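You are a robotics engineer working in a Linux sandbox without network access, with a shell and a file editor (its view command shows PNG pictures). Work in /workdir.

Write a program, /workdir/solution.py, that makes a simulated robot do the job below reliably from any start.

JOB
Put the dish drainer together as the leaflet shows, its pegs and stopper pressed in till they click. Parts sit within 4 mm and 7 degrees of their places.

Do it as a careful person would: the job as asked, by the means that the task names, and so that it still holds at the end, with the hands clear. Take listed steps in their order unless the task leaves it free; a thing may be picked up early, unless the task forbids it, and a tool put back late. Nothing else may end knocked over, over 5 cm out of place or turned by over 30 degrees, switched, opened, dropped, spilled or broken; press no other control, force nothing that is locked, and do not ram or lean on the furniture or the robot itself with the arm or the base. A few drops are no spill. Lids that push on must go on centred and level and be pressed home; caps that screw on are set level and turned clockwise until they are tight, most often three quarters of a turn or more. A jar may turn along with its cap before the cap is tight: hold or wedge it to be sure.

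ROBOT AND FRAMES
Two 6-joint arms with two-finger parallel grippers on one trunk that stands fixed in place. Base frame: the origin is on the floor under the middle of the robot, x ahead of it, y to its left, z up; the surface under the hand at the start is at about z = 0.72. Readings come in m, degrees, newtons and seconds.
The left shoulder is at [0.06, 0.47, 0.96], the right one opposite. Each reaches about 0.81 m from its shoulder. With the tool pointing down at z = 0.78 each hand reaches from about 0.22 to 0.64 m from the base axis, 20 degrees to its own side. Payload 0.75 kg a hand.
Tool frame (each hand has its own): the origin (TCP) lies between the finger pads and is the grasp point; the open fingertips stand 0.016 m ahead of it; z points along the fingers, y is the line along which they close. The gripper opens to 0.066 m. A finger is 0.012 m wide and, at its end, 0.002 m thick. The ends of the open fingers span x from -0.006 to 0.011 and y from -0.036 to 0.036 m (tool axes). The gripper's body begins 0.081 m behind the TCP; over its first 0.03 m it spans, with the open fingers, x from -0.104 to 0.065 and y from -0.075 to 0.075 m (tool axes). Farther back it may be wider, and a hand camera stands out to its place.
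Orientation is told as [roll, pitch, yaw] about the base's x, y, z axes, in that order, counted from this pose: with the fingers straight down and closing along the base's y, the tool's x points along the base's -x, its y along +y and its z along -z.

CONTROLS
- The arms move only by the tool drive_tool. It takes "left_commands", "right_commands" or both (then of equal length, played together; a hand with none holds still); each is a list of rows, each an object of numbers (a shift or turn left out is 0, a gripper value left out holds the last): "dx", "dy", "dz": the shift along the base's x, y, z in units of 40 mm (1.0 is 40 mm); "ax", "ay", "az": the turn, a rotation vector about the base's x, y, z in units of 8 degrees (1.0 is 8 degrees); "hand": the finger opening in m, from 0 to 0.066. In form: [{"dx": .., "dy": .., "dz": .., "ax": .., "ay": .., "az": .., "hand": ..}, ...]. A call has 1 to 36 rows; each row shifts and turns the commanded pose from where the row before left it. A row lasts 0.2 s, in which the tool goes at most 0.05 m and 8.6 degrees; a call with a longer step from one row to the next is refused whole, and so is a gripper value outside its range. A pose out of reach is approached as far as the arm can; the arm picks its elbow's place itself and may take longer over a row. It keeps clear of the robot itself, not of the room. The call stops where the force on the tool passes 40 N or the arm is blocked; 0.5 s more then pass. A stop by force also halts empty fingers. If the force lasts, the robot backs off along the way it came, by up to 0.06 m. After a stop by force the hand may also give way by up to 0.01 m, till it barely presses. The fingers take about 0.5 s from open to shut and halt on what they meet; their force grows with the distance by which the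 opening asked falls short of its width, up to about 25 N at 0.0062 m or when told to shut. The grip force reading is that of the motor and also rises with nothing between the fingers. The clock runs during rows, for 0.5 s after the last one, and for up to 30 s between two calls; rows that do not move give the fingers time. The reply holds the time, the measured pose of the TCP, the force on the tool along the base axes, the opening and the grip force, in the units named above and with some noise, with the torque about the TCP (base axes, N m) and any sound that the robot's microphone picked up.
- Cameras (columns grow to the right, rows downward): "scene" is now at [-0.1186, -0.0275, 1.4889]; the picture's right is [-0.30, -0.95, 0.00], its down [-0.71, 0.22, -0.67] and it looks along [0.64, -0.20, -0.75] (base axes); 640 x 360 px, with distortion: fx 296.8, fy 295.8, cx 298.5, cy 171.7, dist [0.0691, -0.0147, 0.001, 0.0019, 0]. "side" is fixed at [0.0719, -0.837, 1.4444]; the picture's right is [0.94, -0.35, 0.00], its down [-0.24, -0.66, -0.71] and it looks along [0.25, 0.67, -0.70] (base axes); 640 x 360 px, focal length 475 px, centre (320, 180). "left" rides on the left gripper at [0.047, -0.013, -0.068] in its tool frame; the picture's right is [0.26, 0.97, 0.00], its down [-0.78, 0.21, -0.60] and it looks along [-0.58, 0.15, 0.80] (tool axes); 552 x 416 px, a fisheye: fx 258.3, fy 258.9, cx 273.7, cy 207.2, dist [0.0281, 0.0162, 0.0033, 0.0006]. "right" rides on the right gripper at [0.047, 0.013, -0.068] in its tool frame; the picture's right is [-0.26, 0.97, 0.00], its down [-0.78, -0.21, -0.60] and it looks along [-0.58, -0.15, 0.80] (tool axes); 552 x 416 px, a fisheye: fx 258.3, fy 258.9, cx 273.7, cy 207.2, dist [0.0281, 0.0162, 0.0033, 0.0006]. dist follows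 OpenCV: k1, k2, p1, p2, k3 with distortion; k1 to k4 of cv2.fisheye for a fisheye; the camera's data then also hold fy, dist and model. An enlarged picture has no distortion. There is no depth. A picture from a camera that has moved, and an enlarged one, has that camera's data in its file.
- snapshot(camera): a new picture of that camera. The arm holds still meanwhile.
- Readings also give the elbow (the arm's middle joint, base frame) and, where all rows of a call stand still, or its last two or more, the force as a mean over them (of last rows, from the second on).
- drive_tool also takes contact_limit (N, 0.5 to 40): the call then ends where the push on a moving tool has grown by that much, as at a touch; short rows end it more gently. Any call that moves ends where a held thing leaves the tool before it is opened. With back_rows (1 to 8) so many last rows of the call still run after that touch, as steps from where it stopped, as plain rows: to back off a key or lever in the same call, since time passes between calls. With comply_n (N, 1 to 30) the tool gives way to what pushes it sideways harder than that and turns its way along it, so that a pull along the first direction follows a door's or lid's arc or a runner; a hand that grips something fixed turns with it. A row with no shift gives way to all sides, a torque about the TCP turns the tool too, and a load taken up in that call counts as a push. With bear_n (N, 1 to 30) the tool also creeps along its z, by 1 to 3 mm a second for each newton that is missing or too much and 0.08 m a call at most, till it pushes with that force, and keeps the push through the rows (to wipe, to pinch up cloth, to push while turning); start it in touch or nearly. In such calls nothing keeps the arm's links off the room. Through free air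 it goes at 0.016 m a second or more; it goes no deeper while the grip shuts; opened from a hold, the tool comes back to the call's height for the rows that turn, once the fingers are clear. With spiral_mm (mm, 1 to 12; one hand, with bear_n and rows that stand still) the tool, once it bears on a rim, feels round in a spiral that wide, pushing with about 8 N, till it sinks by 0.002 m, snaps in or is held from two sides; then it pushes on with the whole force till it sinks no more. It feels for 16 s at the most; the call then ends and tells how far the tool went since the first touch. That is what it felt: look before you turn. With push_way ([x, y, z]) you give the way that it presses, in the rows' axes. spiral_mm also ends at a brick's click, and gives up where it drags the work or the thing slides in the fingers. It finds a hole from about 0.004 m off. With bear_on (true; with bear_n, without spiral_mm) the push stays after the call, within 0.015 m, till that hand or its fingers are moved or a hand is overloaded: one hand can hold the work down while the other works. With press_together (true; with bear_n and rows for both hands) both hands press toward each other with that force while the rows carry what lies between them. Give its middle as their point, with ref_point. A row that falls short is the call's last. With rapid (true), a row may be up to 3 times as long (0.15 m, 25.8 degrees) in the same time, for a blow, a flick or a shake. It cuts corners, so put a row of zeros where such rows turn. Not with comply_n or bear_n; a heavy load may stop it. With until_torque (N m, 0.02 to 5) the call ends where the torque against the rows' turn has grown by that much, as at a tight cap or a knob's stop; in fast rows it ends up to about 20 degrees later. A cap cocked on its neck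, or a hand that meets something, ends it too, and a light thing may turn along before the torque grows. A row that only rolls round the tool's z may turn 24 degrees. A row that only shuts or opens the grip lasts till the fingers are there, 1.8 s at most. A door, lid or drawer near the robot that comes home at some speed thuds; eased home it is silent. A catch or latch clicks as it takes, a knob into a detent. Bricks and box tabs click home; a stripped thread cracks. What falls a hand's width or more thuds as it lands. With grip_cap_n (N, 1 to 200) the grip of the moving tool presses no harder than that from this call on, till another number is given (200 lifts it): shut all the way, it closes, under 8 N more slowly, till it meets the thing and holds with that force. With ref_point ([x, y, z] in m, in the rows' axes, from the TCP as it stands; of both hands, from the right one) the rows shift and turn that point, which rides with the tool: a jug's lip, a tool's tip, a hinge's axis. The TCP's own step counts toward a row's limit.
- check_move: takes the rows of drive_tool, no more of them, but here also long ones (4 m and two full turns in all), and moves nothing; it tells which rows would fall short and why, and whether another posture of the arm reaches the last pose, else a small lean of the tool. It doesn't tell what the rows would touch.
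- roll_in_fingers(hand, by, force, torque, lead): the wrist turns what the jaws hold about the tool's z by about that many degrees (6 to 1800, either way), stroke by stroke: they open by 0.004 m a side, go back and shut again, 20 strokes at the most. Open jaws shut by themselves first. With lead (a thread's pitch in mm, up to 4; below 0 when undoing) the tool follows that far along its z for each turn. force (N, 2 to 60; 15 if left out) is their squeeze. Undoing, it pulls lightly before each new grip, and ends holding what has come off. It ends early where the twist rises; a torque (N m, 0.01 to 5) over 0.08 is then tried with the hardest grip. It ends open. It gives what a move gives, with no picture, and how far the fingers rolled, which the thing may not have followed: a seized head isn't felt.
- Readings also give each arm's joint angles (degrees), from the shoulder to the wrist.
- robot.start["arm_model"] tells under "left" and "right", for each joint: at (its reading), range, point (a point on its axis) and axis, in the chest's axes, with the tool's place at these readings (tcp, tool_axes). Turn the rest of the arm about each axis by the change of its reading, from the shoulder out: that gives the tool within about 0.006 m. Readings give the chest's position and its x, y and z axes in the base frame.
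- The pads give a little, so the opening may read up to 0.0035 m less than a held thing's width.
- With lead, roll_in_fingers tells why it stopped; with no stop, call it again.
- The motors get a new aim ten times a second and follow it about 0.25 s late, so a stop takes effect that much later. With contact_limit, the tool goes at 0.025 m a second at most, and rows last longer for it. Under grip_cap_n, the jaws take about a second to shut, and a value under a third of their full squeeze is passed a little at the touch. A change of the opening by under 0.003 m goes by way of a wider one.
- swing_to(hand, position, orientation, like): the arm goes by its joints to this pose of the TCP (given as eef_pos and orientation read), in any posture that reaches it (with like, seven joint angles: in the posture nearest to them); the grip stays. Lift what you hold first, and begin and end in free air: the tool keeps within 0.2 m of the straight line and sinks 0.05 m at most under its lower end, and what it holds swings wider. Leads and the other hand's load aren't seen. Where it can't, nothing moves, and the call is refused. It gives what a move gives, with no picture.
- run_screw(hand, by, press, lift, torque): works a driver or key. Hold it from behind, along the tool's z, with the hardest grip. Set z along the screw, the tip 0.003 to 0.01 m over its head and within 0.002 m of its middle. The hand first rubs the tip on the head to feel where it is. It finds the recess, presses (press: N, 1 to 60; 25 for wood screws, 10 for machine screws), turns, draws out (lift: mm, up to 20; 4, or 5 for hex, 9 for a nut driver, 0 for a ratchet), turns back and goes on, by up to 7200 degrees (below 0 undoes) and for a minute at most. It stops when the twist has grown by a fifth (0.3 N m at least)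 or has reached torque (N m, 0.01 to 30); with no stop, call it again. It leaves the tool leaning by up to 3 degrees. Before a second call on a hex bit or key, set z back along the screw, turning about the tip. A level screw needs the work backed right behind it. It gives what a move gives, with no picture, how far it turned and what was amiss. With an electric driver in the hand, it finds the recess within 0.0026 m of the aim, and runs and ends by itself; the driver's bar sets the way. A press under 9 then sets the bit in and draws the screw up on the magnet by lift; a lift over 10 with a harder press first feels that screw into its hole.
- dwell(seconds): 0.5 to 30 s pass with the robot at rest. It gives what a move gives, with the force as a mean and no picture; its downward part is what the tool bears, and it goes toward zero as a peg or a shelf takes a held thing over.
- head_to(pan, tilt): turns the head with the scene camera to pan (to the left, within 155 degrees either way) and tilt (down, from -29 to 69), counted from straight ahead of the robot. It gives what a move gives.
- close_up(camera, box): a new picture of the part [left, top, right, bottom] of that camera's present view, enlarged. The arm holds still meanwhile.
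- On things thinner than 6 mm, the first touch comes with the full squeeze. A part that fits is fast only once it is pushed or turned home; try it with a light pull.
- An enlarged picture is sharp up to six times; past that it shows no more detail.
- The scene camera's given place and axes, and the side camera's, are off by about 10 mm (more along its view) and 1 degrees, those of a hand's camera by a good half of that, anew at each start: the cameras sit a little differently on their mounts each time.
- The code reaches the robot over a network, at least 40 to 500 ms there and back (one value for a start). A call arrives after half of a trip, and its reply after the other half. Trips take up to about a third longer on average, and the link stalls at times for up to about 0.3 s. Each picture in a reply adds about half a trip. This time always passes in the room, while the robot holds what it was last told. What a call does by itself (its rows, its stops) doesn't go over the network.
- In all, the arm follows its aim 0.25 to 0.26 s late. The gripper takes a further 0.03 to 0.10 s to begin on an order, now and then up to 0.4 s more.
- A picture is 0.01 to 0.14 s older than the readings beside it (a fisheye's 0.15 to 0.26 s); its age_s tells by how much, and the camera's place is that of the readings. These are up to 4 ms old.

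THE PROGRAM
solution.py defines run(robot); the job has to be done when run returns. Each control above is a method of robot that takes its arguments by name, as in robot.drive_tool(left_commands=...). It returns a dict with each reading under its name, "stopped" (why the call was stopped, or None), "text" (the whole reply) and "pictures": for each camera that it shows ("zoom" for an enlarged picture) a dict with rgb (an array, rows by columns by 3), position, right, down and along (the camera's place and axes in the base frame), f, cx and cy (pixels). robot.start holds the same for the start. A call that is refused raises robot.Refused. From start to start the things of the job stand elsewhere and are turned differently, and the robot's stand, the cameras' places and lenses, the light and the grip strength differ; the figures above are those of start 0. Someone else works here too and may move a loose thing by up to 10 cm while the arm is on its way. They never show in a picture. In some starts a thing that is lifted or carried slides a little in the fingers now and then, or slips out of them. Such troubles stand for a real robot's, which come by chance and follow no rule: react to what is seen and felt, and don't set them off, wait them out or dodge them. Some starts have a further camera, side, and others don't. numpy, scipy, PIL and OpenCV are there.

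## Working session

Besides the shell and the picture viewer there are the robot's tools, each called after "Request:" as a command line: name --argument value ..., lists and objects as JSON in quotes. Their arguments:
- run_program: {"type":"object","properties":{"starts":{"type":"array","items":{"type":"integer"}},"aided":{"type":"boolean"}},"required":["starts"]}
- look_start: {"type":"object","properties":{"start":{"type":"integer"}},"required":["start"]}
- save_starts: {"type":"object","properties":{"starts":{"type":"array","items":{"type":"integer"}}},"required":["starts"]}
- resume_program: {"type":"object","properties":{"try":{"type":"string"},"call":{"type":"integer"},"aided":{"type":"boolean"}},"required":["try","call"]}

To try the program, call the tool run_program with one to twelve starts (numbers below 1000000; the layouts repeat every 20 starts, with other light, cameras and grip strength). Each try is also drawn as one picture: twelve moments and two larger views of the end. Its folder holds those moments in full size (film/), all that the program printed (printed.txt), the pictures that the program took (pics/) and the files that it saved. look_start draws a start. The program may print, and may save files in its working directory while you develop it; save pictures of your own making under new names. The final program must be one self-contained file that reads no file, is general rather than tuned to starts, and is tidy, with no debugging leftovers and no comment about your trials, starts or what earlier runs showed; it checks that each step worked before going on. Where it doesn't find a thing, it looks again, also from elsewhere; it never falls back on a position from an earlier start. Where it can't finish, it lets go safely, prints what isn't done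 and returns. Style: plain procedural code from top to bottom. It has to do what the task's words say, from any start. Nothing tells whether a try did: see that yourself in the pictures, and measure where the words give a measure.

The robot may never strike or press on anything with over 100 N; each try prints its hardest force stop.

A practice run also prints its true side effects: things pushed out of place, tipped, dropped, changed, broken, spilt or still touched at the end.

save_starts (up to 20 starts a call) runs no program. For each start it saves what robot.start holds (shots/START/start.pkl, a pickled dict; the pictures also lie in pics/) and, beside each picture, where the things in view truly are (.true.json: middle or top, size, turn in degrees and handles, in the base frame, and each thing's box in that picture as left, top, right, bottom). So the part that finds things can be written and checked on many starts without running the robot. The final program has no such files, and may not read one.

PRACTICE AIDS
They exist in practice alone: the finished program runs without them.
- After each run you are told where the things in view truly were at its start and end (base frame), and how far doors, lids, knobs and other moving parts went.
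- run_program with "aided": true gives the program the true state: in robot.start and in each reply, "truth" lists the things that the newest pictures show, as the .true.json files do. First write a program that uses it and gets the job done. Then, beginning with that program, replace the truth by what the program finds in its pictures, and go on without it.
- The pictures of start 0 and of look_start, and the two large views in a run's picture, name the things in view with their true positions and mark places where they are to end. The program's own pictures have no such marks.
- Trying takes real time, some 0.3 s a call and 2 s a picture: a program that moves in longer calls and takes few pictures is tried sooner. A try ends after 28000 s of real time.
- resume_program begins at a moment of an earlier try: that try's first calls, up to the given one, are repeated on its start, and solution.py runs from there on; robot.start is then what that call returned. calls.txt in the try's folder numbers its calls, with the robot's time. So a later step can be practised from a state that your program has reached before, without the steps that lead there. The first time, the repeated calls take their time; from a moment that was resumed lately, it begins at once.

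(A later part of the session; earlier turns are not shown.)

```bash
cd /workdir; d=$(ls -d runs/* | tail -1); cat $d/printed.txt; ls $d $d/pics
```

```text
go left [0.3, 0.45, 1.0] [0, 0, 0] -> [0.3006, 0.4489, 1.0021] [-0.2, 0.5, 0.0] [6.6, -1.2, 2.1] 2.2 None []
clock: 2.2
left_eef_pos: [0.3006, 0.4489, 1.0021]
left_orientation: [-0.2, 0.5, 0.0]
left_contact_force: [6.6, -1.2, 2.1]
left_torque: [0.06, 0.01, 0.01]
left_gripper_width: 0.0661
left_finger_force: 0.0
left_joint angles: [4.8, -20.8, 0.0, 122.3, 0.3, 79.0, 4.7]
left_elbow: [0.0096, 0.4766, 1.2635]
right_eef_pos: [0.3642, -0.6678, 1.0178]
right_orientation: [1.2, 1.8, -0.1]
right_contact_force: [0.9, -0.6, 1.0]
right_torque: [0.06, 0.13, -0.02]
right_gripper_width: 0.0662
right_finger_force: 0.1
right_joint angles: [-33.0, 2.6, 0.0, 95.0, 0.0, 84.6, -33.0]
right_elbow: [0.1182, -0.512, 1.2571]
left joints allow a turn about the tool's z of: [180.0, -170.0]
chest position: [-0.0001, -0.0002, 0.96]
chest axes: [[1.0, 0.0, 0.0], [0.0, 1.0, 0.0], [0.0, 0.0, 1.0]]
head pan, tilt: [-0.7, 56.7]
go right [0.45, -0.3, 1.0] [0, 0, 0] -> [0.449, -0.3006, 0.9999] [-0.9, -0.2, 0.0] [-8.4, -4.2, -3.2] 5.5 None []
go right [0.5, 0.05, 0.93] [0, 0, 0] -> [0.4812, -0.0816, 0.9539] [-0.6, -0.2, 0.2] [-0.1, 0.6, 2.4] 7.9 None []
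go right [0.56, 0.05, 0.93] [0, 20, 0] -> [0.4806, -0.0817, 0.9525] [-0.7, 0.0, 0.2] [1.0, 1.5, 3.2] 8.9 None []
[0.4806, -0.0817, 0.9522] [-0.8, 0.0, 0.3] [1.1, -0.6, 2.0]
[0.4805, -0.0816, 0.952] [-0.8, 0.0, 0.3] [0.5, -0.3, 1.9]
[0.4806, -0.0817, 0.9519] [-0.8, 0.0, 0.3] [1.1, 0.2, 2.4]
dx 1 [0.4805, -0.0817, 0.9517] [-0.8, 0.1, 0.3] [0.3, -0.3, 1.4] [42.9, 58.3, 0.0, 15.4, -0.5, 106.9, 42.4]
dx 1 [0.4805, -0.0816, 0.9515] [-0.8, 0.1, 0.3] [-0.8, -0.3, 1.8] [42.9, 58.3, 0.0, 15.5, -0.5, 106.9, 42.4]
dx 1 [0.4809, -0.0811, 0.9534] [-0.5, -0.2, 0.3] [-5.5, -3.9, 0.2] [42.9, 58.1, 0.0, 15.5, -0.5, 106.7, 42.4]
dx 1 [0.4807, -0.0813, 0.9497] [-0.9, 0.2, 0.3] [0.6, 1.7, 1.6] [42.9, 58.9, 0.0, 14.4, -0.5, 107.4, 42.4]
dx 1 [0.4806, -0.0816, 0.9469] [-1.1, 0.4, 0.2] [1.3, 1.9, 1.1] [42.9, 59.1, 0.0, 14.8, -0.5, 107.2, 42.4]
dx -1 [0.4806, -0.0819, 0.9439] [-1.3, 0.6, 0.2] [3.9, 3.5, 0.6] [42.9, 59.2, 0.0, 15.2, -0.5, 107.0, 42.4]
dx -1 [0.4787, -0.0837, 0.9275] [-2.5, 1.9, 0.2] [4.8, 5.5, -2.4] [42.9, 58.1, 0.0, 20.5, -0.5, 104.5, 42.5]
dx -1 [0.4788, -0.0836, 0.9278] [-2.4, 1.9, 0.2] [8.7, 7.6, -0.8] [42.9, 58.0, 0.0, 20.7, -0.5, 104.4, 42.5]
dx -1 [0.4786, -0.0834, 0.9292] [-2.2, 1.6, 0.2] [12.5, 11.4, 0.1] [42.9, 57.4, 0.0, 21.6, -0.5, 103.8, 42.5]
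dx -1 [0.4776, -0.0834, 0.929] [-2.2, 1.6, 0.2] [13.9, 12.4, 0.9] [43.0, 56.6, 0.0, 23.2, -0.5, 102.9, 42.6]
dy 1 [0.4776, -0.0821, 0.9315] [-2.0, 1.4, 0.2] [-1.5, -1.5, -4.1] [43.1, 56.8, 0.0, 22.4, -0.5, 103.2, 42.7]
dy 1 [0.4772, -0.0817, 0.9319] [-2.0, 1.3, 0.2] [1.2, 1.5, -3.4] [43.1, 56.7, 0.0, 22.5, -0.5, 103.2, 42.7]
dy 1 [0.4777, -0.0808, 0.9376] [-1.6, 1.0, 0.2] [-3.8, -3.9, -2.8] [43.2, 57.1, 0.0, 20.5, -0.5, 104.2, 42.7]
dy 1 [0.478, -0.079, 0.9496] [-0.8, 0.1, 0.3] [-5.5, -6.3, -1.4] [43.3, 57.7, 0.0, 16.9, -0.5, 106.0, 42.9]
dy 1 [0.4779, -0.0786, 0.9502] [-0.8, 0.0, 0.3] [-6.1, -6.6, -0.7] [43.3, 57.7, 0.0, 16.8, -0.5, 106.1, 42.9]
dy -1 [0.4779, -0.0785, 0.9502] [-0.8, 0.0, 0.3] [1.7, 0.4, 1.9] [43.3, 57.7, 0.0, 16.8, -0.5, 106.0, 42.9]
dy -1 [0.4778, -0.0785, 0.95] [-0.8, 0.1, 0.3] [1.4, 1.6, 1.2] [43.3, 57.7, 0.0, 16.9, -0.5, 106.0, 42.9]
dy -1 [0.4766, -0.0797, 0.9418] [-1.4, 0.8, 0.3] [6.5, 5.9, 1.2] [43.3, 57.2, 0.0, 19.5, -0.5, 104.9, 42.9]
dy -1 [0.4763, -0.0803, 0.9368] [-1.7, 1.1, 0.3] [9.5, 8.8, 2.0] [43.3, 56.8, 0.0, 21.3, -0.5, 103.9, 42.9]
dy -1 [0.4763, -0.0811, 0.9348] [-1.9, 1.2, 0.2] [10.2, 11.0, 0.9] [43.2, 56.6, 0.0, 21.9, -0.5, 103.6, 42.9]
dz 1 [0.4765, -0.0813, 0.9341] [-1.9, 1.3, 0.2] [7.5, 7.2, -0.1] [43.2, 56.7, 0.0, 22.1, -0.5, 103.6, 42.9]
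dz 1 [0.4765, -0.0812, 0.9345] [-1.9, 1.3, 0.2] [-1.8, -2.4, -3.4] [43.2, 56.8, 0.0, 21.7, -0.5, 103.8, 42.9]
dz 1 [0.4764, -0.0812, 0.9348] [-1.9, 1.3, 0.2] [6.0, 6.4, -0.4] [43.2, 56.7, 0.0, 22.0, -0.5, 103.7, 42.9]
dz 1 [0.4763, -0.0813, 0.9387] [-1.8, 1.2, 0.2] [-2.9, -1.9, -4.2] [43.2, 57.0, 0.0, 20.4, -0.5, 104.6, 42.9]
dz 1 [0.4768, -0.0811, 0.9432] [-1.5, 0.9, 0.2] [-4.3, -2.9, -4.0] [43.2, 57.4, 0.0, 18.9, -0.5, 105.5, 42.9]
dz -1 [0.476, -0.0818, 0.9404] [-1.8, 1.2, 0.1] [8.5, 9.0, 0.5] [43.2, 56.8, 0.0, 20.5, -0.5, 104.8, 42.9]
dz -1 [0.4761, -0.0818, 0.9393] [-1.8, 1.2, 0.1] [9.5, 9.6, 1.9] [43.2, 56.7, 0.0, 20.9, -0.5, 104.5, 42.9]
dz -1 [0.4761, -0.082, 0.9364] [-1.9, 1.3, 0.1] [10.8, 9.5, 1.7] [43.2, 56.5, 0.0, 22.0, -0.5, 103.8, 42.9]
dz -1 [0.4756, -0.0824, 0.931] [-2.2, 1.6, 0.1] [6.8, 6.4, -0.7] [43.2, 56.2, 0.0, 23.6, -0.5, 102.9, 42.9]
dz -1 [0.4756, -0.0825, 0.9313] [-2.2, 1.6, 0.1] [7.6, 8.9, 0.0] [43.2, 56.2, 0.0, 23.6, -0.5, 102.9, 42.9]
right hand would fall short: row 1 (row 1: the arm is stretched; short by 0.195 m and 0.0 degrees; no clear posture reaches the last pose from here)
runs/003_start3:
calls.txt
film
film.png
log.pkl
pics
printed.txt
solution.py

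runs/003_start3/pics:
000_left.json
000_left.png
000_right.json
000_right.png
000_scene.json
000_scene.png
000_side.json
000_side.png
005_right.json
005_right.png
006_zoom.json
006_zoom.png
008_right.json
008_right.png
009_zoom.json
009_zoom.png
```

```bash
cd /workdir; cat > explib.py <<'E'
import numpy as np, pickle
from scipy.spatial.transform import Rotation as Rot
R0=np.diag([-1.,1,-1])
def ori(o): return Rot.from_euler('xyz',o,degrees=True).as_matrix()@R0
LOG=[]; st={}; RB=[]
def strip(r):
    d={k:v for k,v in r.items() if k!='pictures'}
    d['pictures']={c:{a:b for a,b in p.items() if a!='rgb'} for c,p in r.get('pictures',{}).items()}
    return d
def call(name,**kw):
    r=getattr(RB[0],name)(**kw)
    LOG.append((name,kw,strip(r)))
    st.update(r)
    return r
def go(h,p,o,**kw):
    p0=np.array(st[h+'_eef_pos']);Rc=ori(st[h+'_orientation'])
    d=np.array(p)-p0; w=Rot.from_matrix(ori(o)@Rc.T).as_rotvec(degrees=True)
    n=int(max(np.linalg.norm(d)/.03,np.linalg.norm(w)/7))+1
    row=dict(zip(('dx','dy','dz','ax','ay','az'),map(float,np.r_[d/.04/n,w/8/n])))
    r=call('drive_tool',**{h+'_commands':[row]*n},**kw)
    print(len(LOG),'go',h,p,o,'->',r[h+'_eef_pos'],r[h+'_orientation'],r[h+'_contact_force'],r['clock'],r['stopped'])
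    return r
def look(h,boxes=()):
    call('snapshot',camera=h)
    for b in boxes: call('close_up',camera=h,box=b)
def run(robot):
    RB[:]=[robot]; st.update(robot.start)
    try: main()
    finally: pickle.dump(LOG,open('log.pkl','wb'))
E
cat explib.py > solution.py; cat >> solution.py <<'E'
def main():
    go('left',[.3,.45,1.0],[0,0,0])
    go('right',[.3,-.5,1.0],[0,0,0])
    call('head_to',pan=-8,tilt=53)
    look('scene',[[240,130,360,230],[240,135,300,190],[290,135,350,190],[240,175,300,230],[290,175,350,230]])
    go('right',[.38,-.10,.92],[0,15,0])
    look('right',[[76,0,476,300]])
    go('right',[.44,-.17,.85],[0,0,0])
    look('right',[[126,0,426,225]])
    go('right',[.36,-.19,.80],[0,0,0])
    look('right',[[176,50,376,200],[150,100,450,416]])
    go('right',[.50,-.14,.80],[0,0,0])
    look('right',[[176,50,376,200]])
    go('right',[.40,-.15,.83],[0,0,0])
    for ax in ('dx','dy','dz'):
      for sg in (1,-1):
        for i in range(6):
            r=call('drive_tool',right_commands=[{ax:sg*.025}]); print(ax,sg,r['right_eef_pos'],r['right_orientation'],r['right_contact_force'],r['right_joint angles'])
    go('right',[.40,-.15,.93],[0,0,0])
    go('right',[.40,-.51,.93],[0,0,0])
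    go('right',[.43,-.51,.87],[0,0,0])
    look('right',[[126,0,426,225]])
    go('right',[.30,-.51,.87],[0,0,0])
    go('right',[.31,-.51,.77],[0,0,0])
    look('right',[[176,100,376,250]])
    go('right',[.28,-.51,.80],[0,-40,0])
    look('right',[[176,100,376,250]])
    r=call('drive_tool',right_commands=[{'hand':0}])
    look('right',[[176,130,376,280]])
E
```

```text
(no output)
```

Request:
run_program --starts '[0]'

```text
start 0: the program ran to its end; ended at 71 s after 74 calls; force stops 0; side effects: none; picture: runs/004_start0/film.png
truly, at the start (base frame, m): bamboo rail middle [0.255, 0.155, 0.742], turned -96.0 degrees; bamboo rail middle [0.522, -0.369, 0.742], turned 3.0 degrees; plate hoop middle [0.352, 0.2, 0.779], turned -90.0 degrees; plate hoop middle [0.39, 0.2, 0.779], turned -90.0 degrees; plate hoop middle [0.428, 0.2, 0.779], turned -90.0 degrees; plate hoop middle [0.466, 0.2, 0.779], turned -90.0 degrees; plate hoop middle [0.504, 0.2, 0.779], turned -90.0 degrees; plate hoop middle [0.542, 0.2, 0.779], turned -90.0 degrees; cutlery cup middle [0.431, -0.511, 0.773], turned 48.0 degrees; cup divider middle [0.385, -0.325, 0.786], turned -90.0 degrees; glass peg middle [0.52, -0.425, 0.792], turned -90.0 degrees; glass peg middle [0.46, -0.425, 0.792], turned -90.0 degrees; glass peg middle [0.4, -0.425, 0.792], turned -90.0 degrees; drain stopper middle [0.32, -0.511, 0.734], turned -139.0 degrees; oak work board middle [0.395, -0.08, 0.735], turned -90.0 degrees; drainer base middle [0.435, -0.08, 0.742], turned -90.0 degrees
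truly, at the end (base frame, m): bamboo rail middle [0.255, 0.155, 0.742], turned -96.0 degrees; bamboo rail middle [0.522, -0.369, 0.742], turned 3.0 degrees; plate hoop middle [0.352, 0.2, 0.779], turned -90.0 degrees; plate hoop middle [0.39, 0.2, 0.779], turned -90.0 degrees; plate hoop middle [0.428, 0.2, 0.779], turned -90.0 degrees; plate hoop middle [0.466, 0.2, 0.779], turned -90.0 degrees; plate hoop middle [0.504, 0.2, 0.779], turned -90.0 degrees; plate hoop middle [0.542, 0.2, 0.779], turned -90.0 degrees; cutlery cup middle [0.431, -0.511, 0.773], turned 48.0 degrees; cup divider middle [0.385, -0.325, 0.786], turned -90.0 degrees; glass peg middle [0.52, -0.425, 0.792], turned -90.0 degrees; glass peg middle [0.46, -0.425, 0.792], turned -90.0 degrees; glass peg middle [0.4, -0.425, 0.792], turned -90.0 degrees; drain stopper middle [0.32, -0.511, 0.734], turned -139.0 degrees
1 [0.401, -0.1475, 0.8179] [-0.9, 1.0, -0.2] [4.6, 4.4, -2.2] [43.4, 34.3, 0.0, 87.1, 0.0, 60.0, 43.5]
dy -1 [0.401, -0.1475, 0.818] [-0.9, 1.0, -0.2] [4.7, 4.9, -1.9] [43.4, 34.3, 0.0, 87.2, 0.0, 60.0, 43.5]
dy -1 [0.4011, -0.1478, 0.818] [-0.9, 1.0, -0.2] [7.2, 8.6, -2.0] [43.4, 34.3, 0.0, 87.2, 0.0, 60.0, 43.5]
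dy -1 [0.401, -0.1481, 0.818] [-1.0, 1.0, -0.2] [7.4, 8.2, -1.1] [43.3, 34.2, 0.0, 87.2, 0.0, 59.9, 43.5]
dy -1 [0.4008, -0.1497, 0.8171] [-1.1, 1.1, -0.2] [7.4, 7.6, -1.7] [43.2, 34.2, 0.0, 87.5, 0.0, 59.8, 43.4]
dz 1 [0.4008, -0.1499, 0.8171] [-1.1, 1.1, -0.2] [6.6, 6.1, -2.0] [43.2, 34.2, 0.0, 87.6, 0.0, 59.8, 43.4]
dz 1 [0.4007, -0.15, 0.8172] [-1.1, 1.1, -0.2] [6.3, 6.8, -4.2] [43.2, 34.2, 0.0, 87.6, 0.0, 59.8, 43.4]
dz 1 [0.4007, -0.1501, 0.8173] [-1.1, 1.1, -0.2] [5.9, 6.4, -4.2] [43.2, 34.1, 0.0, 87.6, 0.0, 59.8, 43.4]
dz 1 [0.4002, -0.1505, 0.8175] [-1.1, 1.2, -0.2] [5.5, 5.8, -5.0] [43.2, 34.1, 0.0, 87.6, 0.0, 59.9, 43.4]
dz 1 [0.3997, -0.151, 0.8178] [-1.3, 1.3, -0.2] [3.3, 4.4, -4.8] [43.2, 34.1, 0.0, 87.7, 0.0, 60.1, 43.4]
dz 1 [0.4, -0.1509, 0.8192] [-1.2, 1.2, -0.2] [6.0, 5.3, -5.0] [43.2, 33.9, 0.0, 87.7, 0.0, 60.2, 43.4]
dz -1 [0.4, -0.151, 0.8194] [-1.2, 1.2, -0.2] [5.9, 5.1, -3.4] [43.2, 33.8, 0.0, 87.7, 0.0, 60.2, 43.4]
dz -1 [0.4, -0.151, 0.8196] [-1.2, 1.2, -0.2] [3.2, 2.7, -3.7] [43.2, 33.8, 0.0, 87.7, 0.0, 60.2, 43.4]
dz -1 [0.4001, -0.1509, 0.8201] [-1.2, 1.2, -0.2] [3.1, 2.5, -2.5] [43.2, 33.8, 0.0, 87.7, 0.0, 60.2, 43.4]
dz -1 [0.4001, -0.1508, 0.8203] [-1.1, 1.2, -0.2] [2.6, 2.7, -3.1] [43.2, 33.8, 0.0, 87.7, 0.0, 60.2, 43.4]
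dz -1 [0.4006, -0.1504, 0.8204] [-1.0, 1.0, -0.2] [3.0, 2.8, -1.4] [43.2, 33.7, 0.0, 87.7, 0.0, 60.1, 43.4]
dz -1 [0.4011, -0.1498, 0.8203] [-0.9, 0.9, -0.2] [5.8, 5.0, -1.2] [43.2, 33.7, 0.0, 87.7, 0.0, 59.8, 43.4]
60 go right [0.4, -0.15, 0.93] [0, 0, 0] -> [0.4008, -0.1495, 0.9189] [-0.9, 0.9, -0.2] [-0.4, -0.4, -5.7] 57.7 None
61 go right [0.4, -0.51, 0.93] [0, 0, 0] -> [0.3998, -0.5084, 0.9444] [2.5, -0.5, 0.2] [-2.5, 0.7, -6.4] 61.0 None
62 go right [0.43, -0.51, 0.87] [0, 0, 0] -> [0.4312, -0.5122, 0.8829] [0.0, -1.6, 0.0] [0.6, -1.5, 3.2] 62.4 None
65 go right [0.3, -0.51, 0.87] [0, 0, 0] -> [0.302, -0.5067, 0.8633] [0.3, 1.0, 0.1] [8.4, -0.6, -1.5] 64.7 None
66 go right [0.31, -0.51, 0.77] [0, 0, 0] -> [0.3121, -0.5097, 0.7768] [-0.2, -1.5, 0.2] [2.9, 1.3, 4.2] 66.2 None
69 go right [0.28, -0.51, 0.8] [0, -40, 0] -> [0.2942, -0.5086, 0.7818] [-0.1, -17.5, 0.4] [8.6, -0.7, -3.6] 68.7 None
```

```bash
cd /workdir; d=$(ls -d runs/* | tail -1); head -24 $d/printed.txt; ls $d/pics | grep png | tr '\n' ' '
cat > mont.py <<'E'
import sys,cv2,numpy as np,glob
def mont(ims,cols,out,scale=1):
    h=max(i.shape[0] for i in ims);w=max(i.shape[1] for i in ims)
    rows=(len(ims)+cols-1)//cols
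    M=np.zeros((rows*h,cols*w,3),np.uint8)
    for k,i in enumerate(ims):
        M[k//cols*h:k//cols*h+i.shape[0],k%cols*w:k%cols*w+i.shape[1]]=i
    if scale!=1: M=cv2.resize(M,None,fx=scale,fy=scale,interpolation=cv2.INTER_AREA if scale<1 else cv2.INTER_CUBIC)
    cv2.imwrite(out,M)
if __name__=='__main__':
    d=sorted(glob.glob('/workdir/runs/%03d_*'%int(sys.argv[1])))[0]
    ims=[]
    for n in sys.argv[3:]:
        for f in sorted(glob.glob(d+'/pics/%03d_*.png'%int(n))):
            i=cv2.imread(f); cv2.putText(i,n,(3,14),0,.5,(0,255,255),1); ims.append(i)
    mont(ims,int(sys.argv[2]),'/workdir/pics/a.png')
E
```

```text
1 go left [0.3, 0.45, 1.0] [0, 0, 0] -> [0.3008, 0.4485, 1.0051] [-0.6, 0.7, -0.1] [8.4, -0.8, 3.2] 3.3 None
2 go right [0.3, -0.5, 1.0] [0, 0, 0] -> [0.3013, -0.5, 1.0022] [0.4, 0.6, 0.2] [8.8, 0.1, 3.6] 6.0 None
10 go right [0.38, -0.1, 0.92] [0, 15, 0] -> [0.3745, -0.1052, 0.9194] [-0.6, 13.8, 0.0] [-8.8, -9.9, -1.4] 13.0 None
13 go right [0.44, -0.17, 0.85] [0, 0, 0] -> [0.4402, -0.167, 0.8388] [-0.6, 1.6, 0.2] [8.5, 7.3, -0.8] 15.4 None
16 go right [0.36, -0.19, 0.8] [0, 0, 0] -> [0.3601, -0.193, 0.7998] [-0.5, 0.1, -0.4] [7.4, 5.3, -4.0] 17.6 None
20 go right [0.5, -0.14, 0.8] [0, 0, 0] -> [0.4984, -0.1382, 0.811] [1.2, -1.4, 0.4] [-10.9, -8.7, 1.7] 20.4 None
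23 go right [0.4, -0.15, 0.83] [0, 0, 0] -> [0.4028, -0.1501, 0.8147] [-1.2, 1.4, -0.3] [8.9, 7.7, -3.4] 22.6 None
dx 1 [0.4018, -0.1507, 0.8144] [-1.3, 1.4, -0.2] [6.3, 5.4, -2.8] [43.0, 34.7, 0.0, 87.2, 0.1, 60.0, 43.2]
dx 1 [0.4018, -0.1507, 0.8146] [-1.3, 1.4, -0.2] [5.8, 5.3, -4.3] [43.0, 34.7, 0.0, 87.2, 0.1, 60.0, 43.2]
dx 1 [0.4018, -0.1506, 0.8148] [-1.2, 1.4, -0.2] [3.8, 3.9, -3.9] [43.0, 34.7, 0.0, 87.2, 0.1, 60.0, 43.2]
dx 1 [0.402, -0.1504, 0.8149] [-1.2, 1.4, -0.2] [0.4, 0.8, -2.7] [43.0, 34.6, 0.0, 87.2, 0.1, 60.0, 43.2]
dx 1 [0.4027, -0.1509, 0.8153] [-1.2, 1.3, -0.2] [-2.7, -0.9, -3.5] [42.9, 34.6, 0.0, 87.2, 0.1, 60.0, 43.1]
dx 1 [0.4036, -0.1515, 0.8158] [-1.1, 1.3, -0.3] [-3.0, -2.4, -3.0] [42.8, 34.6, 0.0, 87.1, 0.1, 60.0, 43.0]
dx -1 [0.4039, -0.1514, 0.8162] [-1.1, 1.2, -0.3] [-0.2, -0.3, -2.6] [42.8, 34.6, 0.0, 87.1, 0.1, 60.0, 43.0]
dx -1 [0.4039, -0.1511, 0.8164] [-1.1, 1.2, -0.3] [4.7, 4.0, -3.5] [42.8, 34.6, 0.0, 87.1, 0.1, 60.0, 43.0]
dx -1 [0.4039, -0.1511, 0.8165] [-1.1, 1.2, -0.3] [6.0, 5.1, -2.2] [42.8, 34.5, 0.0, 87.1, 0.1, 60.0, 43.0]
dx -1 [0.4034, -0.1514, 0.8163] [-1.1, 1.2, -0.3] [8.4, 7.5, -3.2] [42.8, 34.5, 0.0, 87.2, 0.1, 60.0, 43.0]
dx -1 [0.4032, -0.151, 0.8162] [-1.1, 1.2, -0.2] [7.5, 6.7, -2.7] [42.9, 34.5, 0.0, 87.2, 0.1, 60.0, 43.0]
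dx -1 [0.4024, -0.1515, 0.8157] [-1.2, 1.3, -0.2] [8.4, 8.3, -1.5] [42.9, 34.5, 0.0, 87.4, 0.1, 59.9, 43.0]
dy 1 [0.402, -0.1512, 0.8158] [-1.2, 1.3, -0.2] [7.6, 6.1, -3.3] [42.9, 34.4, 0.0, 87.4, 0.1, 59.9, 43.1]
dy 1 [0.4014, -0.1505, 0.8156] [-1.2, 1.3, -0.2] [4.5, 2.3, -3.3] [43.1, 34.4, 0.0, 87.4, 0.1, 59.9, 43.2]
dy 1 [0.4009, -0.1498, 0.8162] [-1.1, 1.2, -0.2] [0.1, 0.2, -4.0] [43.2, 34.4, 0.0, 87.4, 0.1, 59.9, 43.3]
dy 1 [0.401, -0.1496, 0.8165] [-1.1, 1.2, -0.2] [-2.3, -3.6, -2.9] [43.2, 34.4, 0.0, 87.4, 0.1, 59.9, 43.3]
dy 1 [0.4004, -0.1483, 0.8169] [-1.1, 1.1, -0.2] [-3.9, -4.1, -3.1] [43.4, 34.4, 0.0, 87.3, 0.1, 59.9, 43.5]
000_left.png 000_right.png 000_scene.png 000_side.png 005_scene.png 006_zoom.png 007_zoom.png 008_zoom.png 009_zoom.png 010_zoom.png 013_right.png 014_zoom.png 016_right.png 017_zoom.png 019_right.png 020_zoom.png 022_zoom.png 024_right.png 025_zoom.png 073_right.png 074_zoom.png 078_right.png 079_zoom.png 082_right.png 083_zoom.png 085_right.png 086_zoom.png 
```

```bash
cd /workdir; cat runs/004_start0/calls.txt | head -30; python3 mont.py 4 3 6 7 8 9 10 13 14 16 17 19 20 22
```

```text
1 3.3 s drive_tool
2 6.0 s drive_tool
3 7.3 s head_to
4 7.6 s snapshot
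5 8.1 s close_up
6 8.4 s close_up
7 8.7 s close_up
8 9.0 s close_up
9 9.4 s close_up
10 13.0 s drive_tool
11 13.2 s snapshot
12 13.5 s close_up
13 15.4 s drive_tool
14 15.6 s snapshot
15 16.0 s close_up
16 17.6 s drive_tool
17 17.8 s snapshot
18 18.2 s close_up
19 18.5 s close_up
20 20.4 s drive_tool
21 20.6 s snapshot
22 20.9 s close_up
23 22.6 s drive_tool
24 23.5 s drive_tool
25 24.4 s drive_tool
26 25.4 s drive_tool
27 26.3 s drive_tool
28 27.2 s drive_tool
29 28.2 s drive_tool
30 29.1 s drive_tool
```

View /workdir/pics/a.png

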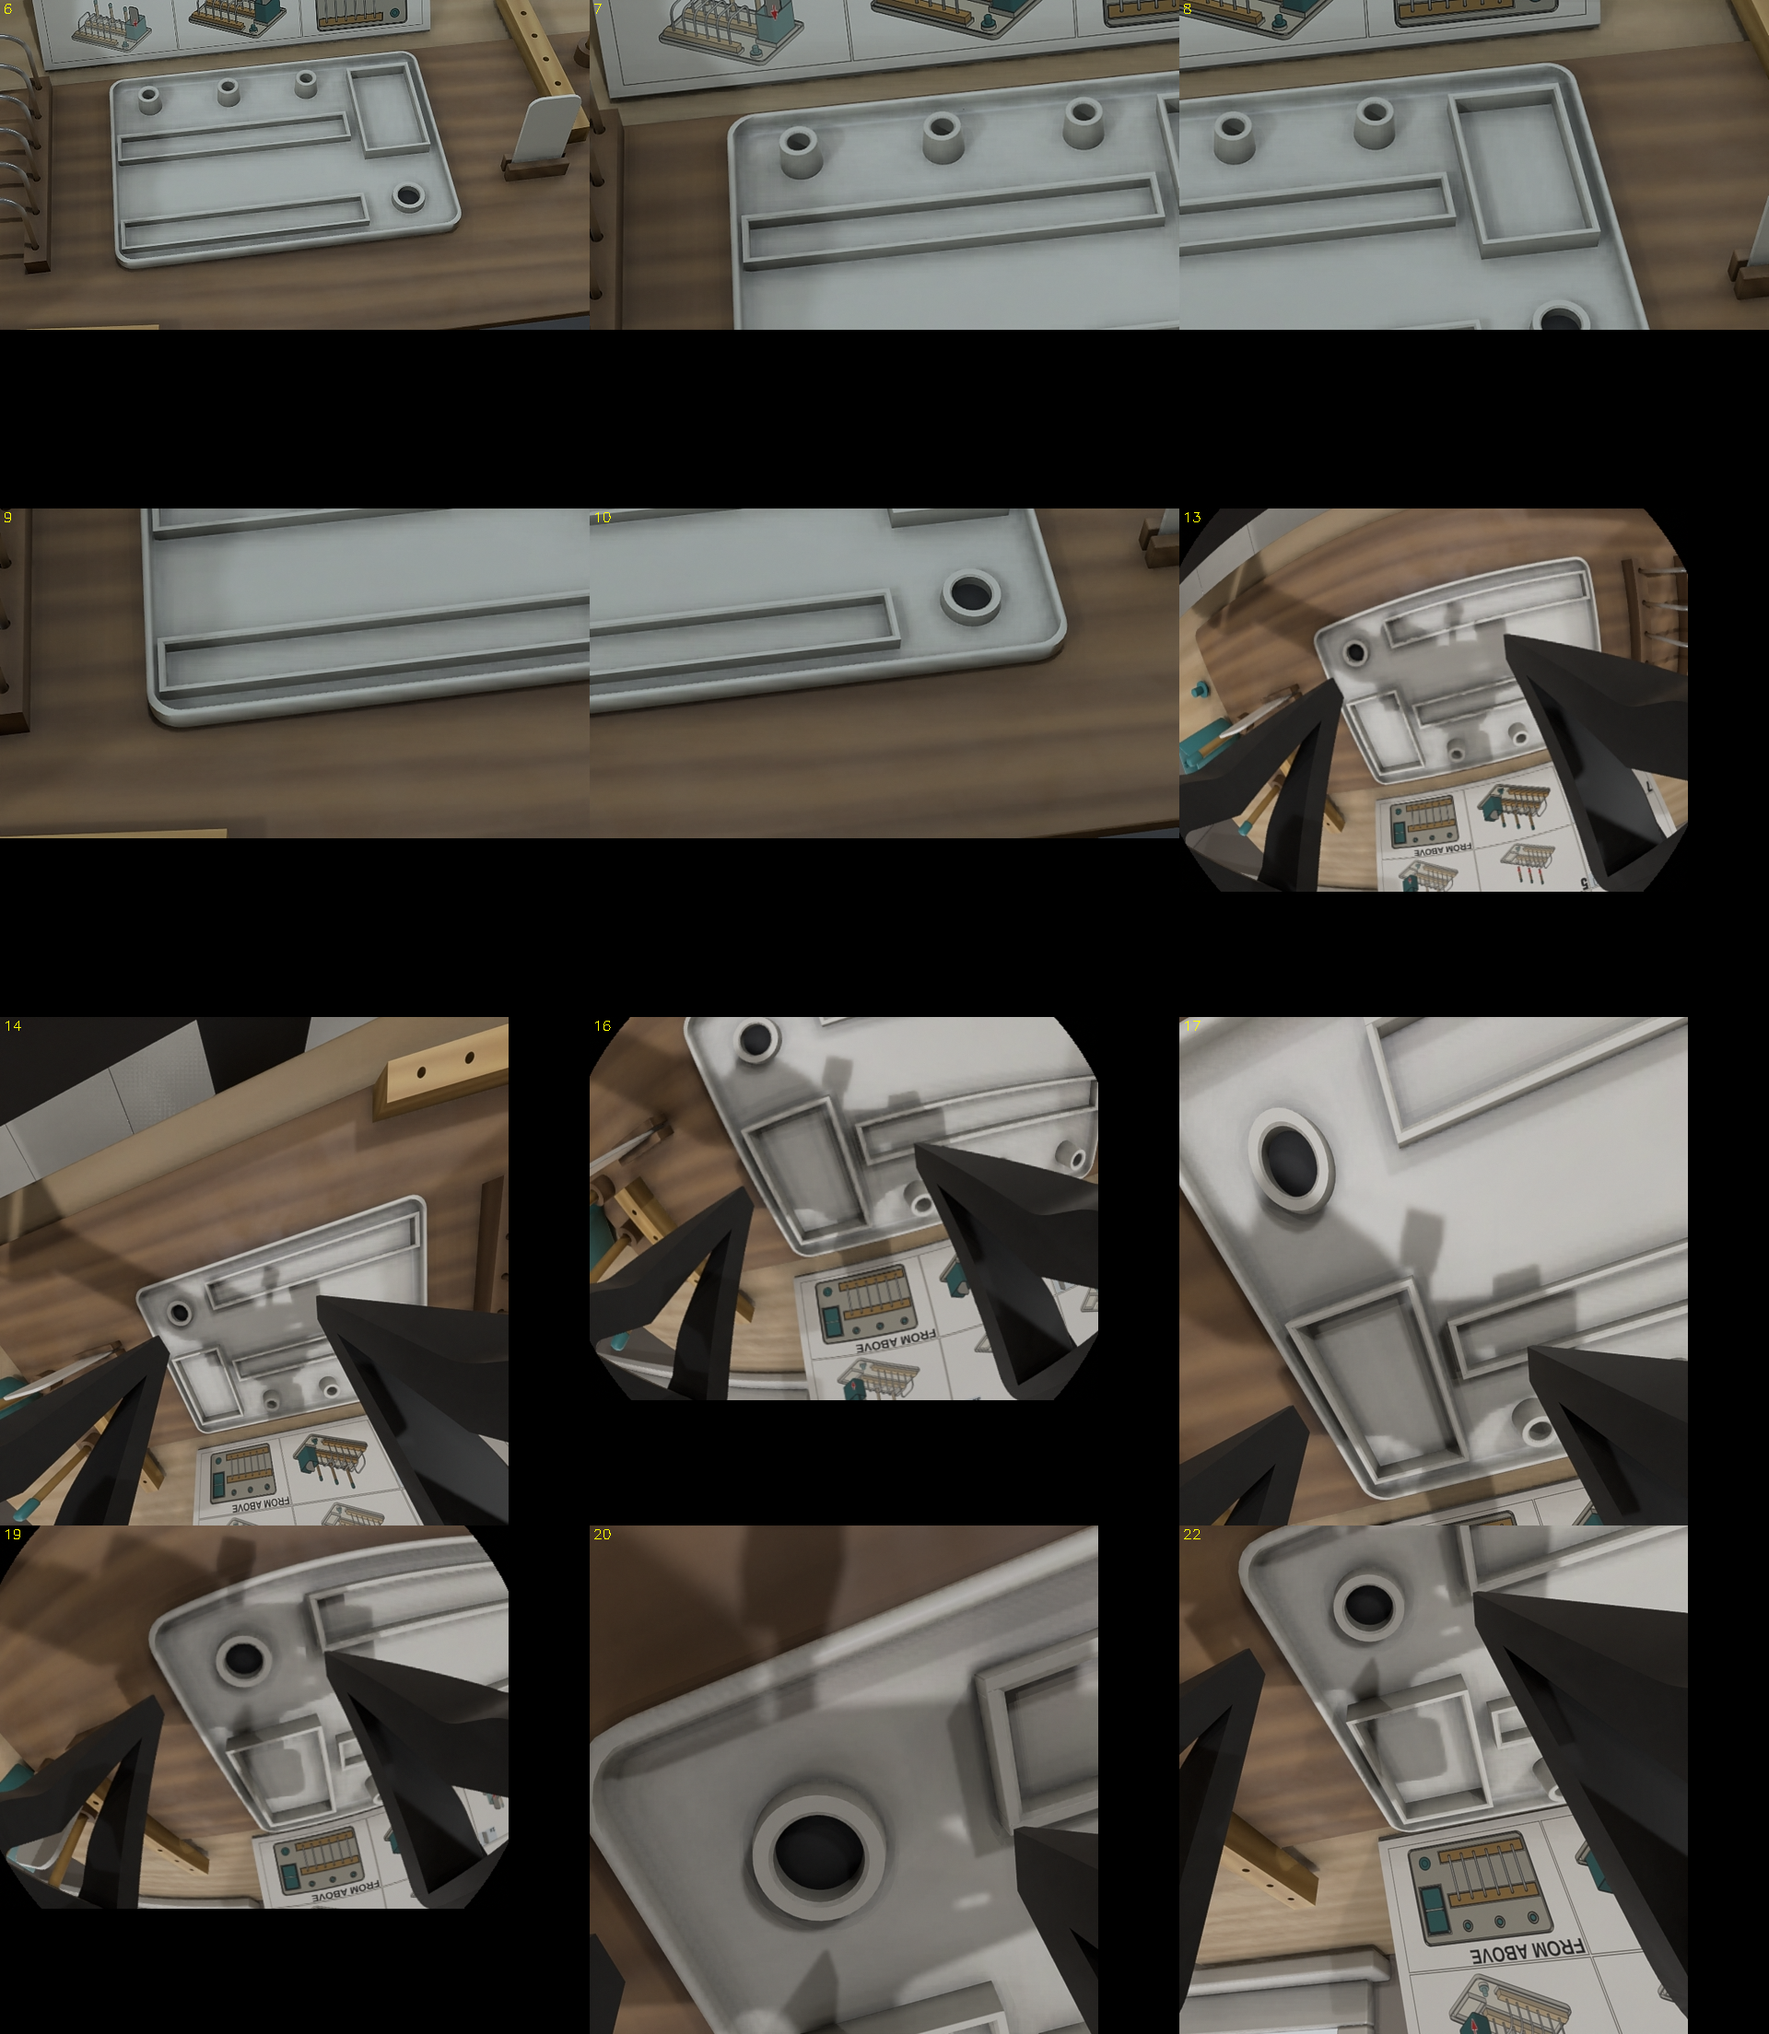

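```bash
cd /workdir; python3 mont.py 4 3 74 79 83 86 85 25
```

```text
(no output)
```

View /workdir/pics/a.png

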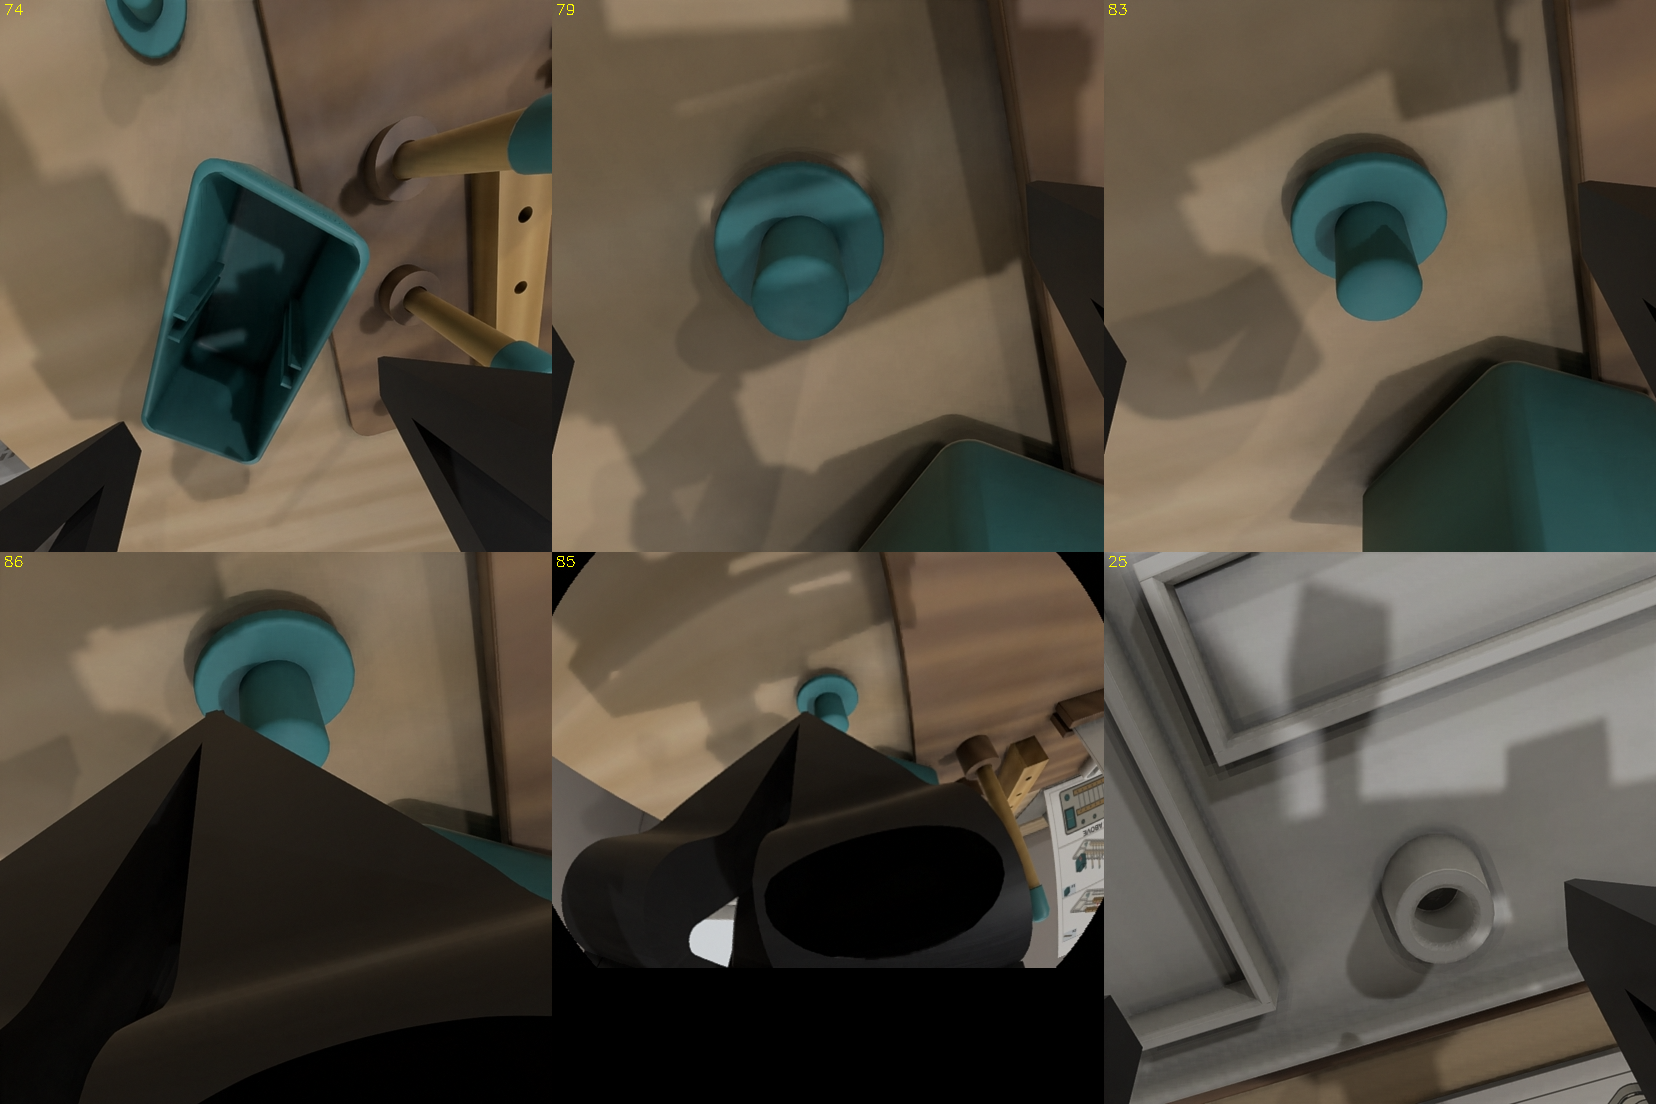

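```bash
cd /workdir; cat > kin.py <<'E'
import numpy as np,pickle
from scipy.spatial.transform import Rotation as Rot
R0=np.diag([-1.,1,-1])
def ori(o): return Rot.from_euler('xyz',o,degrees=True).as_matrix()@R0
def pose(R,p):
    T=np.eye(4);T[:3,:3]=R;T[:3,3]=p;return T
def rv(v): return Rot.from_rotvec(v).as_matrix()
def fk_model(m,q7):
    T=np.eye(4)
    for a,p,ax,q in zip(m['at'],m['point'],m['axis'],q7):
        ax=np.array(ax)
        if not ax.any(): continue
        R=rv(ax/np.linalg.norm(ax)*np.radians(q-a)); T=T@pose(R,np.array(p)-R@p)
    return pose(np.eye(3),[0,0,.96])@T@pose(np.array(m['tool_axes']).T,m['tcp'])
E
python3 -c "
from kin import *
np.set_printoptions(precision=4,suppress=True,linewidth=200)
for i in (0,3,4,12):
  s=pickle.load(open(f'shots/{i}/start.pkl','rb'))
  for h in ('left','right'):
    m=s['arm_model'][h]
    # zero configuration
    T=np.eye(4);pts=[];axs=[]
    for a,p,ax in zip(m['at'],m['point'],m['axis']):
        ax=np.array(ax)
        if not ax.any(): continue
        pts.append((T@np.r_[p,1])[:3]);axs.append(T[:3,:3]@ax)
        R=rv(ax/np.linalg.norm(ax)*np.radians(-a)); T=T@pose(R,np.array(p)-R@p)
    Z=fk_model(m,np.zeros(7))
    print(i,h,np.array(pts).ravel(),Z[:3,3]);
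    if i==0: print(np.array(axs).ravel(),Z[:3,:3].ravel())
L=pickle.load(open('runs/004_start0/log.pkl','rb'))
s=pickle.load(open('shots/0/start.pkl','rb'))
p=np.array(s['right_eef_pos']);R=ori(s['right_orientation'])
for n,kw,r in L:
    if 'right_commands' in kw:
        for row in kw['right_commands']:
            p=p+.04*np.array([row.get(k,0) for k in('dx','dy','dz')]);R=rv(np.radians(8)*np.array([row.get(k,0) for k in('ax','ay','az')]))@R
        if len(kw['right_commands'])>1 or r['clock']<30: print(p,(np.array(r['right_eef_pos'])-p)*1000,Rot.from_matrix(ori(r['right_orientation'])@R.T).as_rotvec(degrees=True).round(1),r['right_contact_force'],r['right_torque'],(fk_model(s['arm_model']['right'],r['right_joint angles'])[:3,3]-r['right_eef_pos'])*1000)
"

```

```text
0 left [ 0.06    0.47   -0.0481  0.06    0.47    0.      0.1196  0.47    0.3     0.1196  0.47    0.4999  0.1195  0.47    0.6     0.1195  0.47    0.7048] [0.1195 0.47   1.7598]
[ 0.      0.     -1.      0.      1.      0.      0.      1.     -0.      0.      0.0001 -1.      0.      1.      0.0001 -0.      0.0001 -1.    ] [ 1.      0.0009 -0.0008 -0.0008  1.     -0.0001  0.0008  0.0001  1.    ]
0 right [ 0.06   -0.47   -0.048   0.06   -0.47    0.      0.1195 -0.47    0.3     0.1195 -0.47    0.5001  0.1196 -0.47    0.6001  0.1197 -0.47    0.7048] [ 0.1197 -0.4701  1.7598]
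[ 0.      0.      1.     -0.0001  1.      0.     -0.0001  1.      0.      0.0001 -0.0001  1.     -0.0001  1.      0.      0.0002 -0.0001  1.    ] [ 1.     -0.0009 -0.0006  0.0009  1.     -0.0001  0.0006  0.0001  1.    ]
3 left [ 0.06    0.47   -0.048   0.06    0.47    0.      0.1195  0.47    0.3     0.1195  0.47    0.5001  0.1195  0.47    0.6     0.1195  0.47    0.7048] [0.1194 0.4699 1.7598]
3 right [ 0.06   -0.47   -0.0481  0.06   -0.47    0.      0.1195 -0.47    0.3     0.1195 -0.47    0.5     0.1196 -0.4699  0.6001  0.1196 -0.47    0.7048] [ 0.1195 -0.47    1.7598]
4 left [ 0.06    0.47   -0.048   0.06    0.47    0.      0.1195  0.47    0.3     0.1194  0.47    0.5     0.1195  0.47    0.6     0.1196  0.47    0.7047] [0.1195 0.47   1.7598]
4 right [ 0.06   -0.47   -0.0481  0.06   -0.47    0.      0.1195 -0.47    0.3     0.1195 -0.47    0.5001  0.1196 -0.47    0.6001  0.1196 -0.47    0.7048] [ 0.1195 -0.47    1.7598]
12 left [ 0.06    0.47   -0.048   0.06    0.47    0.      0.1195  0.47    0.3     0.1195  0.47    0.5001  0.1195  0.47    0.6001  0.1195  0.47    0.7049] [0.1195 0.47   1.7598]
12 right [ 0.06   -0.47   -0.0481  0.06   -0.47    0.      0.1195 -0.47    0.3     0.1195 -0.47    0.5     0.1195 -0.47    0.6     0.1196 -0.47    0.7047] [ 0.1194 -0.47    1.7598]
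[ 0.3001 -0.5002  0.9998] [1.2 0.2 2.4] [0.4 0.7 0.1] [8.8, 0.1, 3.6] [-0.01, 0.22, 0.01] [ 0.0714 -0.0457 -0.3127]
[ 0.3791 -0.0994  0.9178] [-4.6 -5.8  1.6] [-0.1 -0.5  0. ] [-8.8, -9.9, -1.4] [0.1, -0.21, 0.02] [-0.4585  0.0681 -0.4337]
[ 0.4446 -0.1642  0.8484] [-4.4 -2.8 -9.6] [-0.7  1.1  0.2] [8.5, 7.3, -0.8] [-0.09, 0.24, 0.01] [-0.1325 -0.4752 -0.4722]
[ 0.3644 -0.1872  0.8096] [-4.3 -5.8 -9.8] [-1.2  1.2 -0.2] [7.4, 5.3, -4.0] [-0.07, 0.18, -0.01] [ 0.2975 -0.3172 -0.2784]
[ 0.5043 -0.1342  0.8098] [-5.9 -4.   1.2] [-0.  -0.2  0.2] [-10.9, -8.7, 1.7] [0.08, -0.12, 0.01] [-0.1601 -0.0144 -0.2857]
[ 0.4059 -0.146   0.8288] [ -3.1  -4.1 -14.1] [-1.2  1.2 -0.1] [8.9, 7.7, -3.4] [-0.13, 0.19, -0.03] [-0.4116 -0.2689 -0.1494]
[ 0.4069 -0.146   0.8288] [ -5.1  -4.7 -14.4] [-1.3  1.2  0. ] [6.3, 5.4, -2.8] [-0.07, 0.15, -0.02] [ 0.1149 -0.1108  0.0897]
[ 0.4079 -0.146   0.8288] [ -6.1  -4.7 -14.2] [-1.3  1.2  0. ] [5.8, 5.3, -4.3] [-0.06, 0.19, -0.02] [ 0.1149 -0.1108 -0.1103]
[ 0.4089 -0.146   0.8288] [ -7.1  -4.6 -14. ] [-1.2  1.2  0. ] [3.8, 3.9, -3.9] [0.0, 0.07, -0.06] [ 0.1149 -0.2108 -0.3103]
[ 0.4099 -0.146   0.8288] [ -7.9  -4.4 -13.9] [-1.2  1.2  0. ] [0.4, 0.8, -2.7] [0.03, 0.08, -0.06] [ 0.1001 -0.2381  0.4063]
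[ 0.4109 -0.146   0.8288] [ -8.2  -4.9 -13.5] [-1.2  1.1  0. ] [-2.7, -0.9, -3.5] [0.09, -0.05, -0.06] [-0.0429 -0.3357  0.0063]
[ 0.4119 -0.146   0.8288] [ -8.3  -5.5 -13. ] [-1.1  1.1 -0.1] [-3.0, -2.4, -3.0] [0.17, -0.13, -0.03] [ 0.071   0.0899 -0.0592]
[ 0.4109 -0.146   0.8288] [ -7.   -5.4 -12.6] [-1.1  1.  -0.1] [-0.2, -0.3, -2.6] [0.1, -0.03, -0.05] [-0.229  -0.0101 -0.4592]
[ 0.4048 -0.1462  0.9385] [ -4.   -3.3 -19.6] [-1.8  1.6 -0.2] [-0.4, -0.4, -5.7] [0.15, -0.09, 0.01] [ 0.2719 -0.2745  0.4818]
[ 0.404  -0.5067  0.9496] [-4.2 -1.7 -5.2] [0.7 1.1 0.1] [-2.5, 0.7, -6.4] [-0.08, -0.2, 0.03] [-0.0094 -0.0487  0.1696]
[ 0.4342 -0.5083  0.8752] [-3.  -3.9  7.7] [ 0.7 -0.5  0. ] [0.6, -1.5, 3.2] [0.08, 0.21, -0.04] [-0.0507 -0.2327  0.1169]
[ 0.303  -0.5061  0.8623] [-1.  -0.6  1. ] [1.  0.5 0.1] [8.4, -0.6, -1.5] [0.05, 0.2, -0.01] [-0.4605  0.1881 -0.2915]
[ 0.311  -0.5094  0.769 ] [ 1.1 -0.3  7.8] [ 0.8 -1.   0.3] [2.9, 1.3, 4.2] [-0.01, 0.15, 0.02] [-0.1977 -0.2837  0.0598]
[ 0.2789 -0.5097  0.7922] [ 15.3   1.1 -10.4] [ 0.4 21.5  1. ] [8.6, -0.7, -3.6] [0.19, 0.11, 0.08] [-0.397   0.1269 -0.2574]
```

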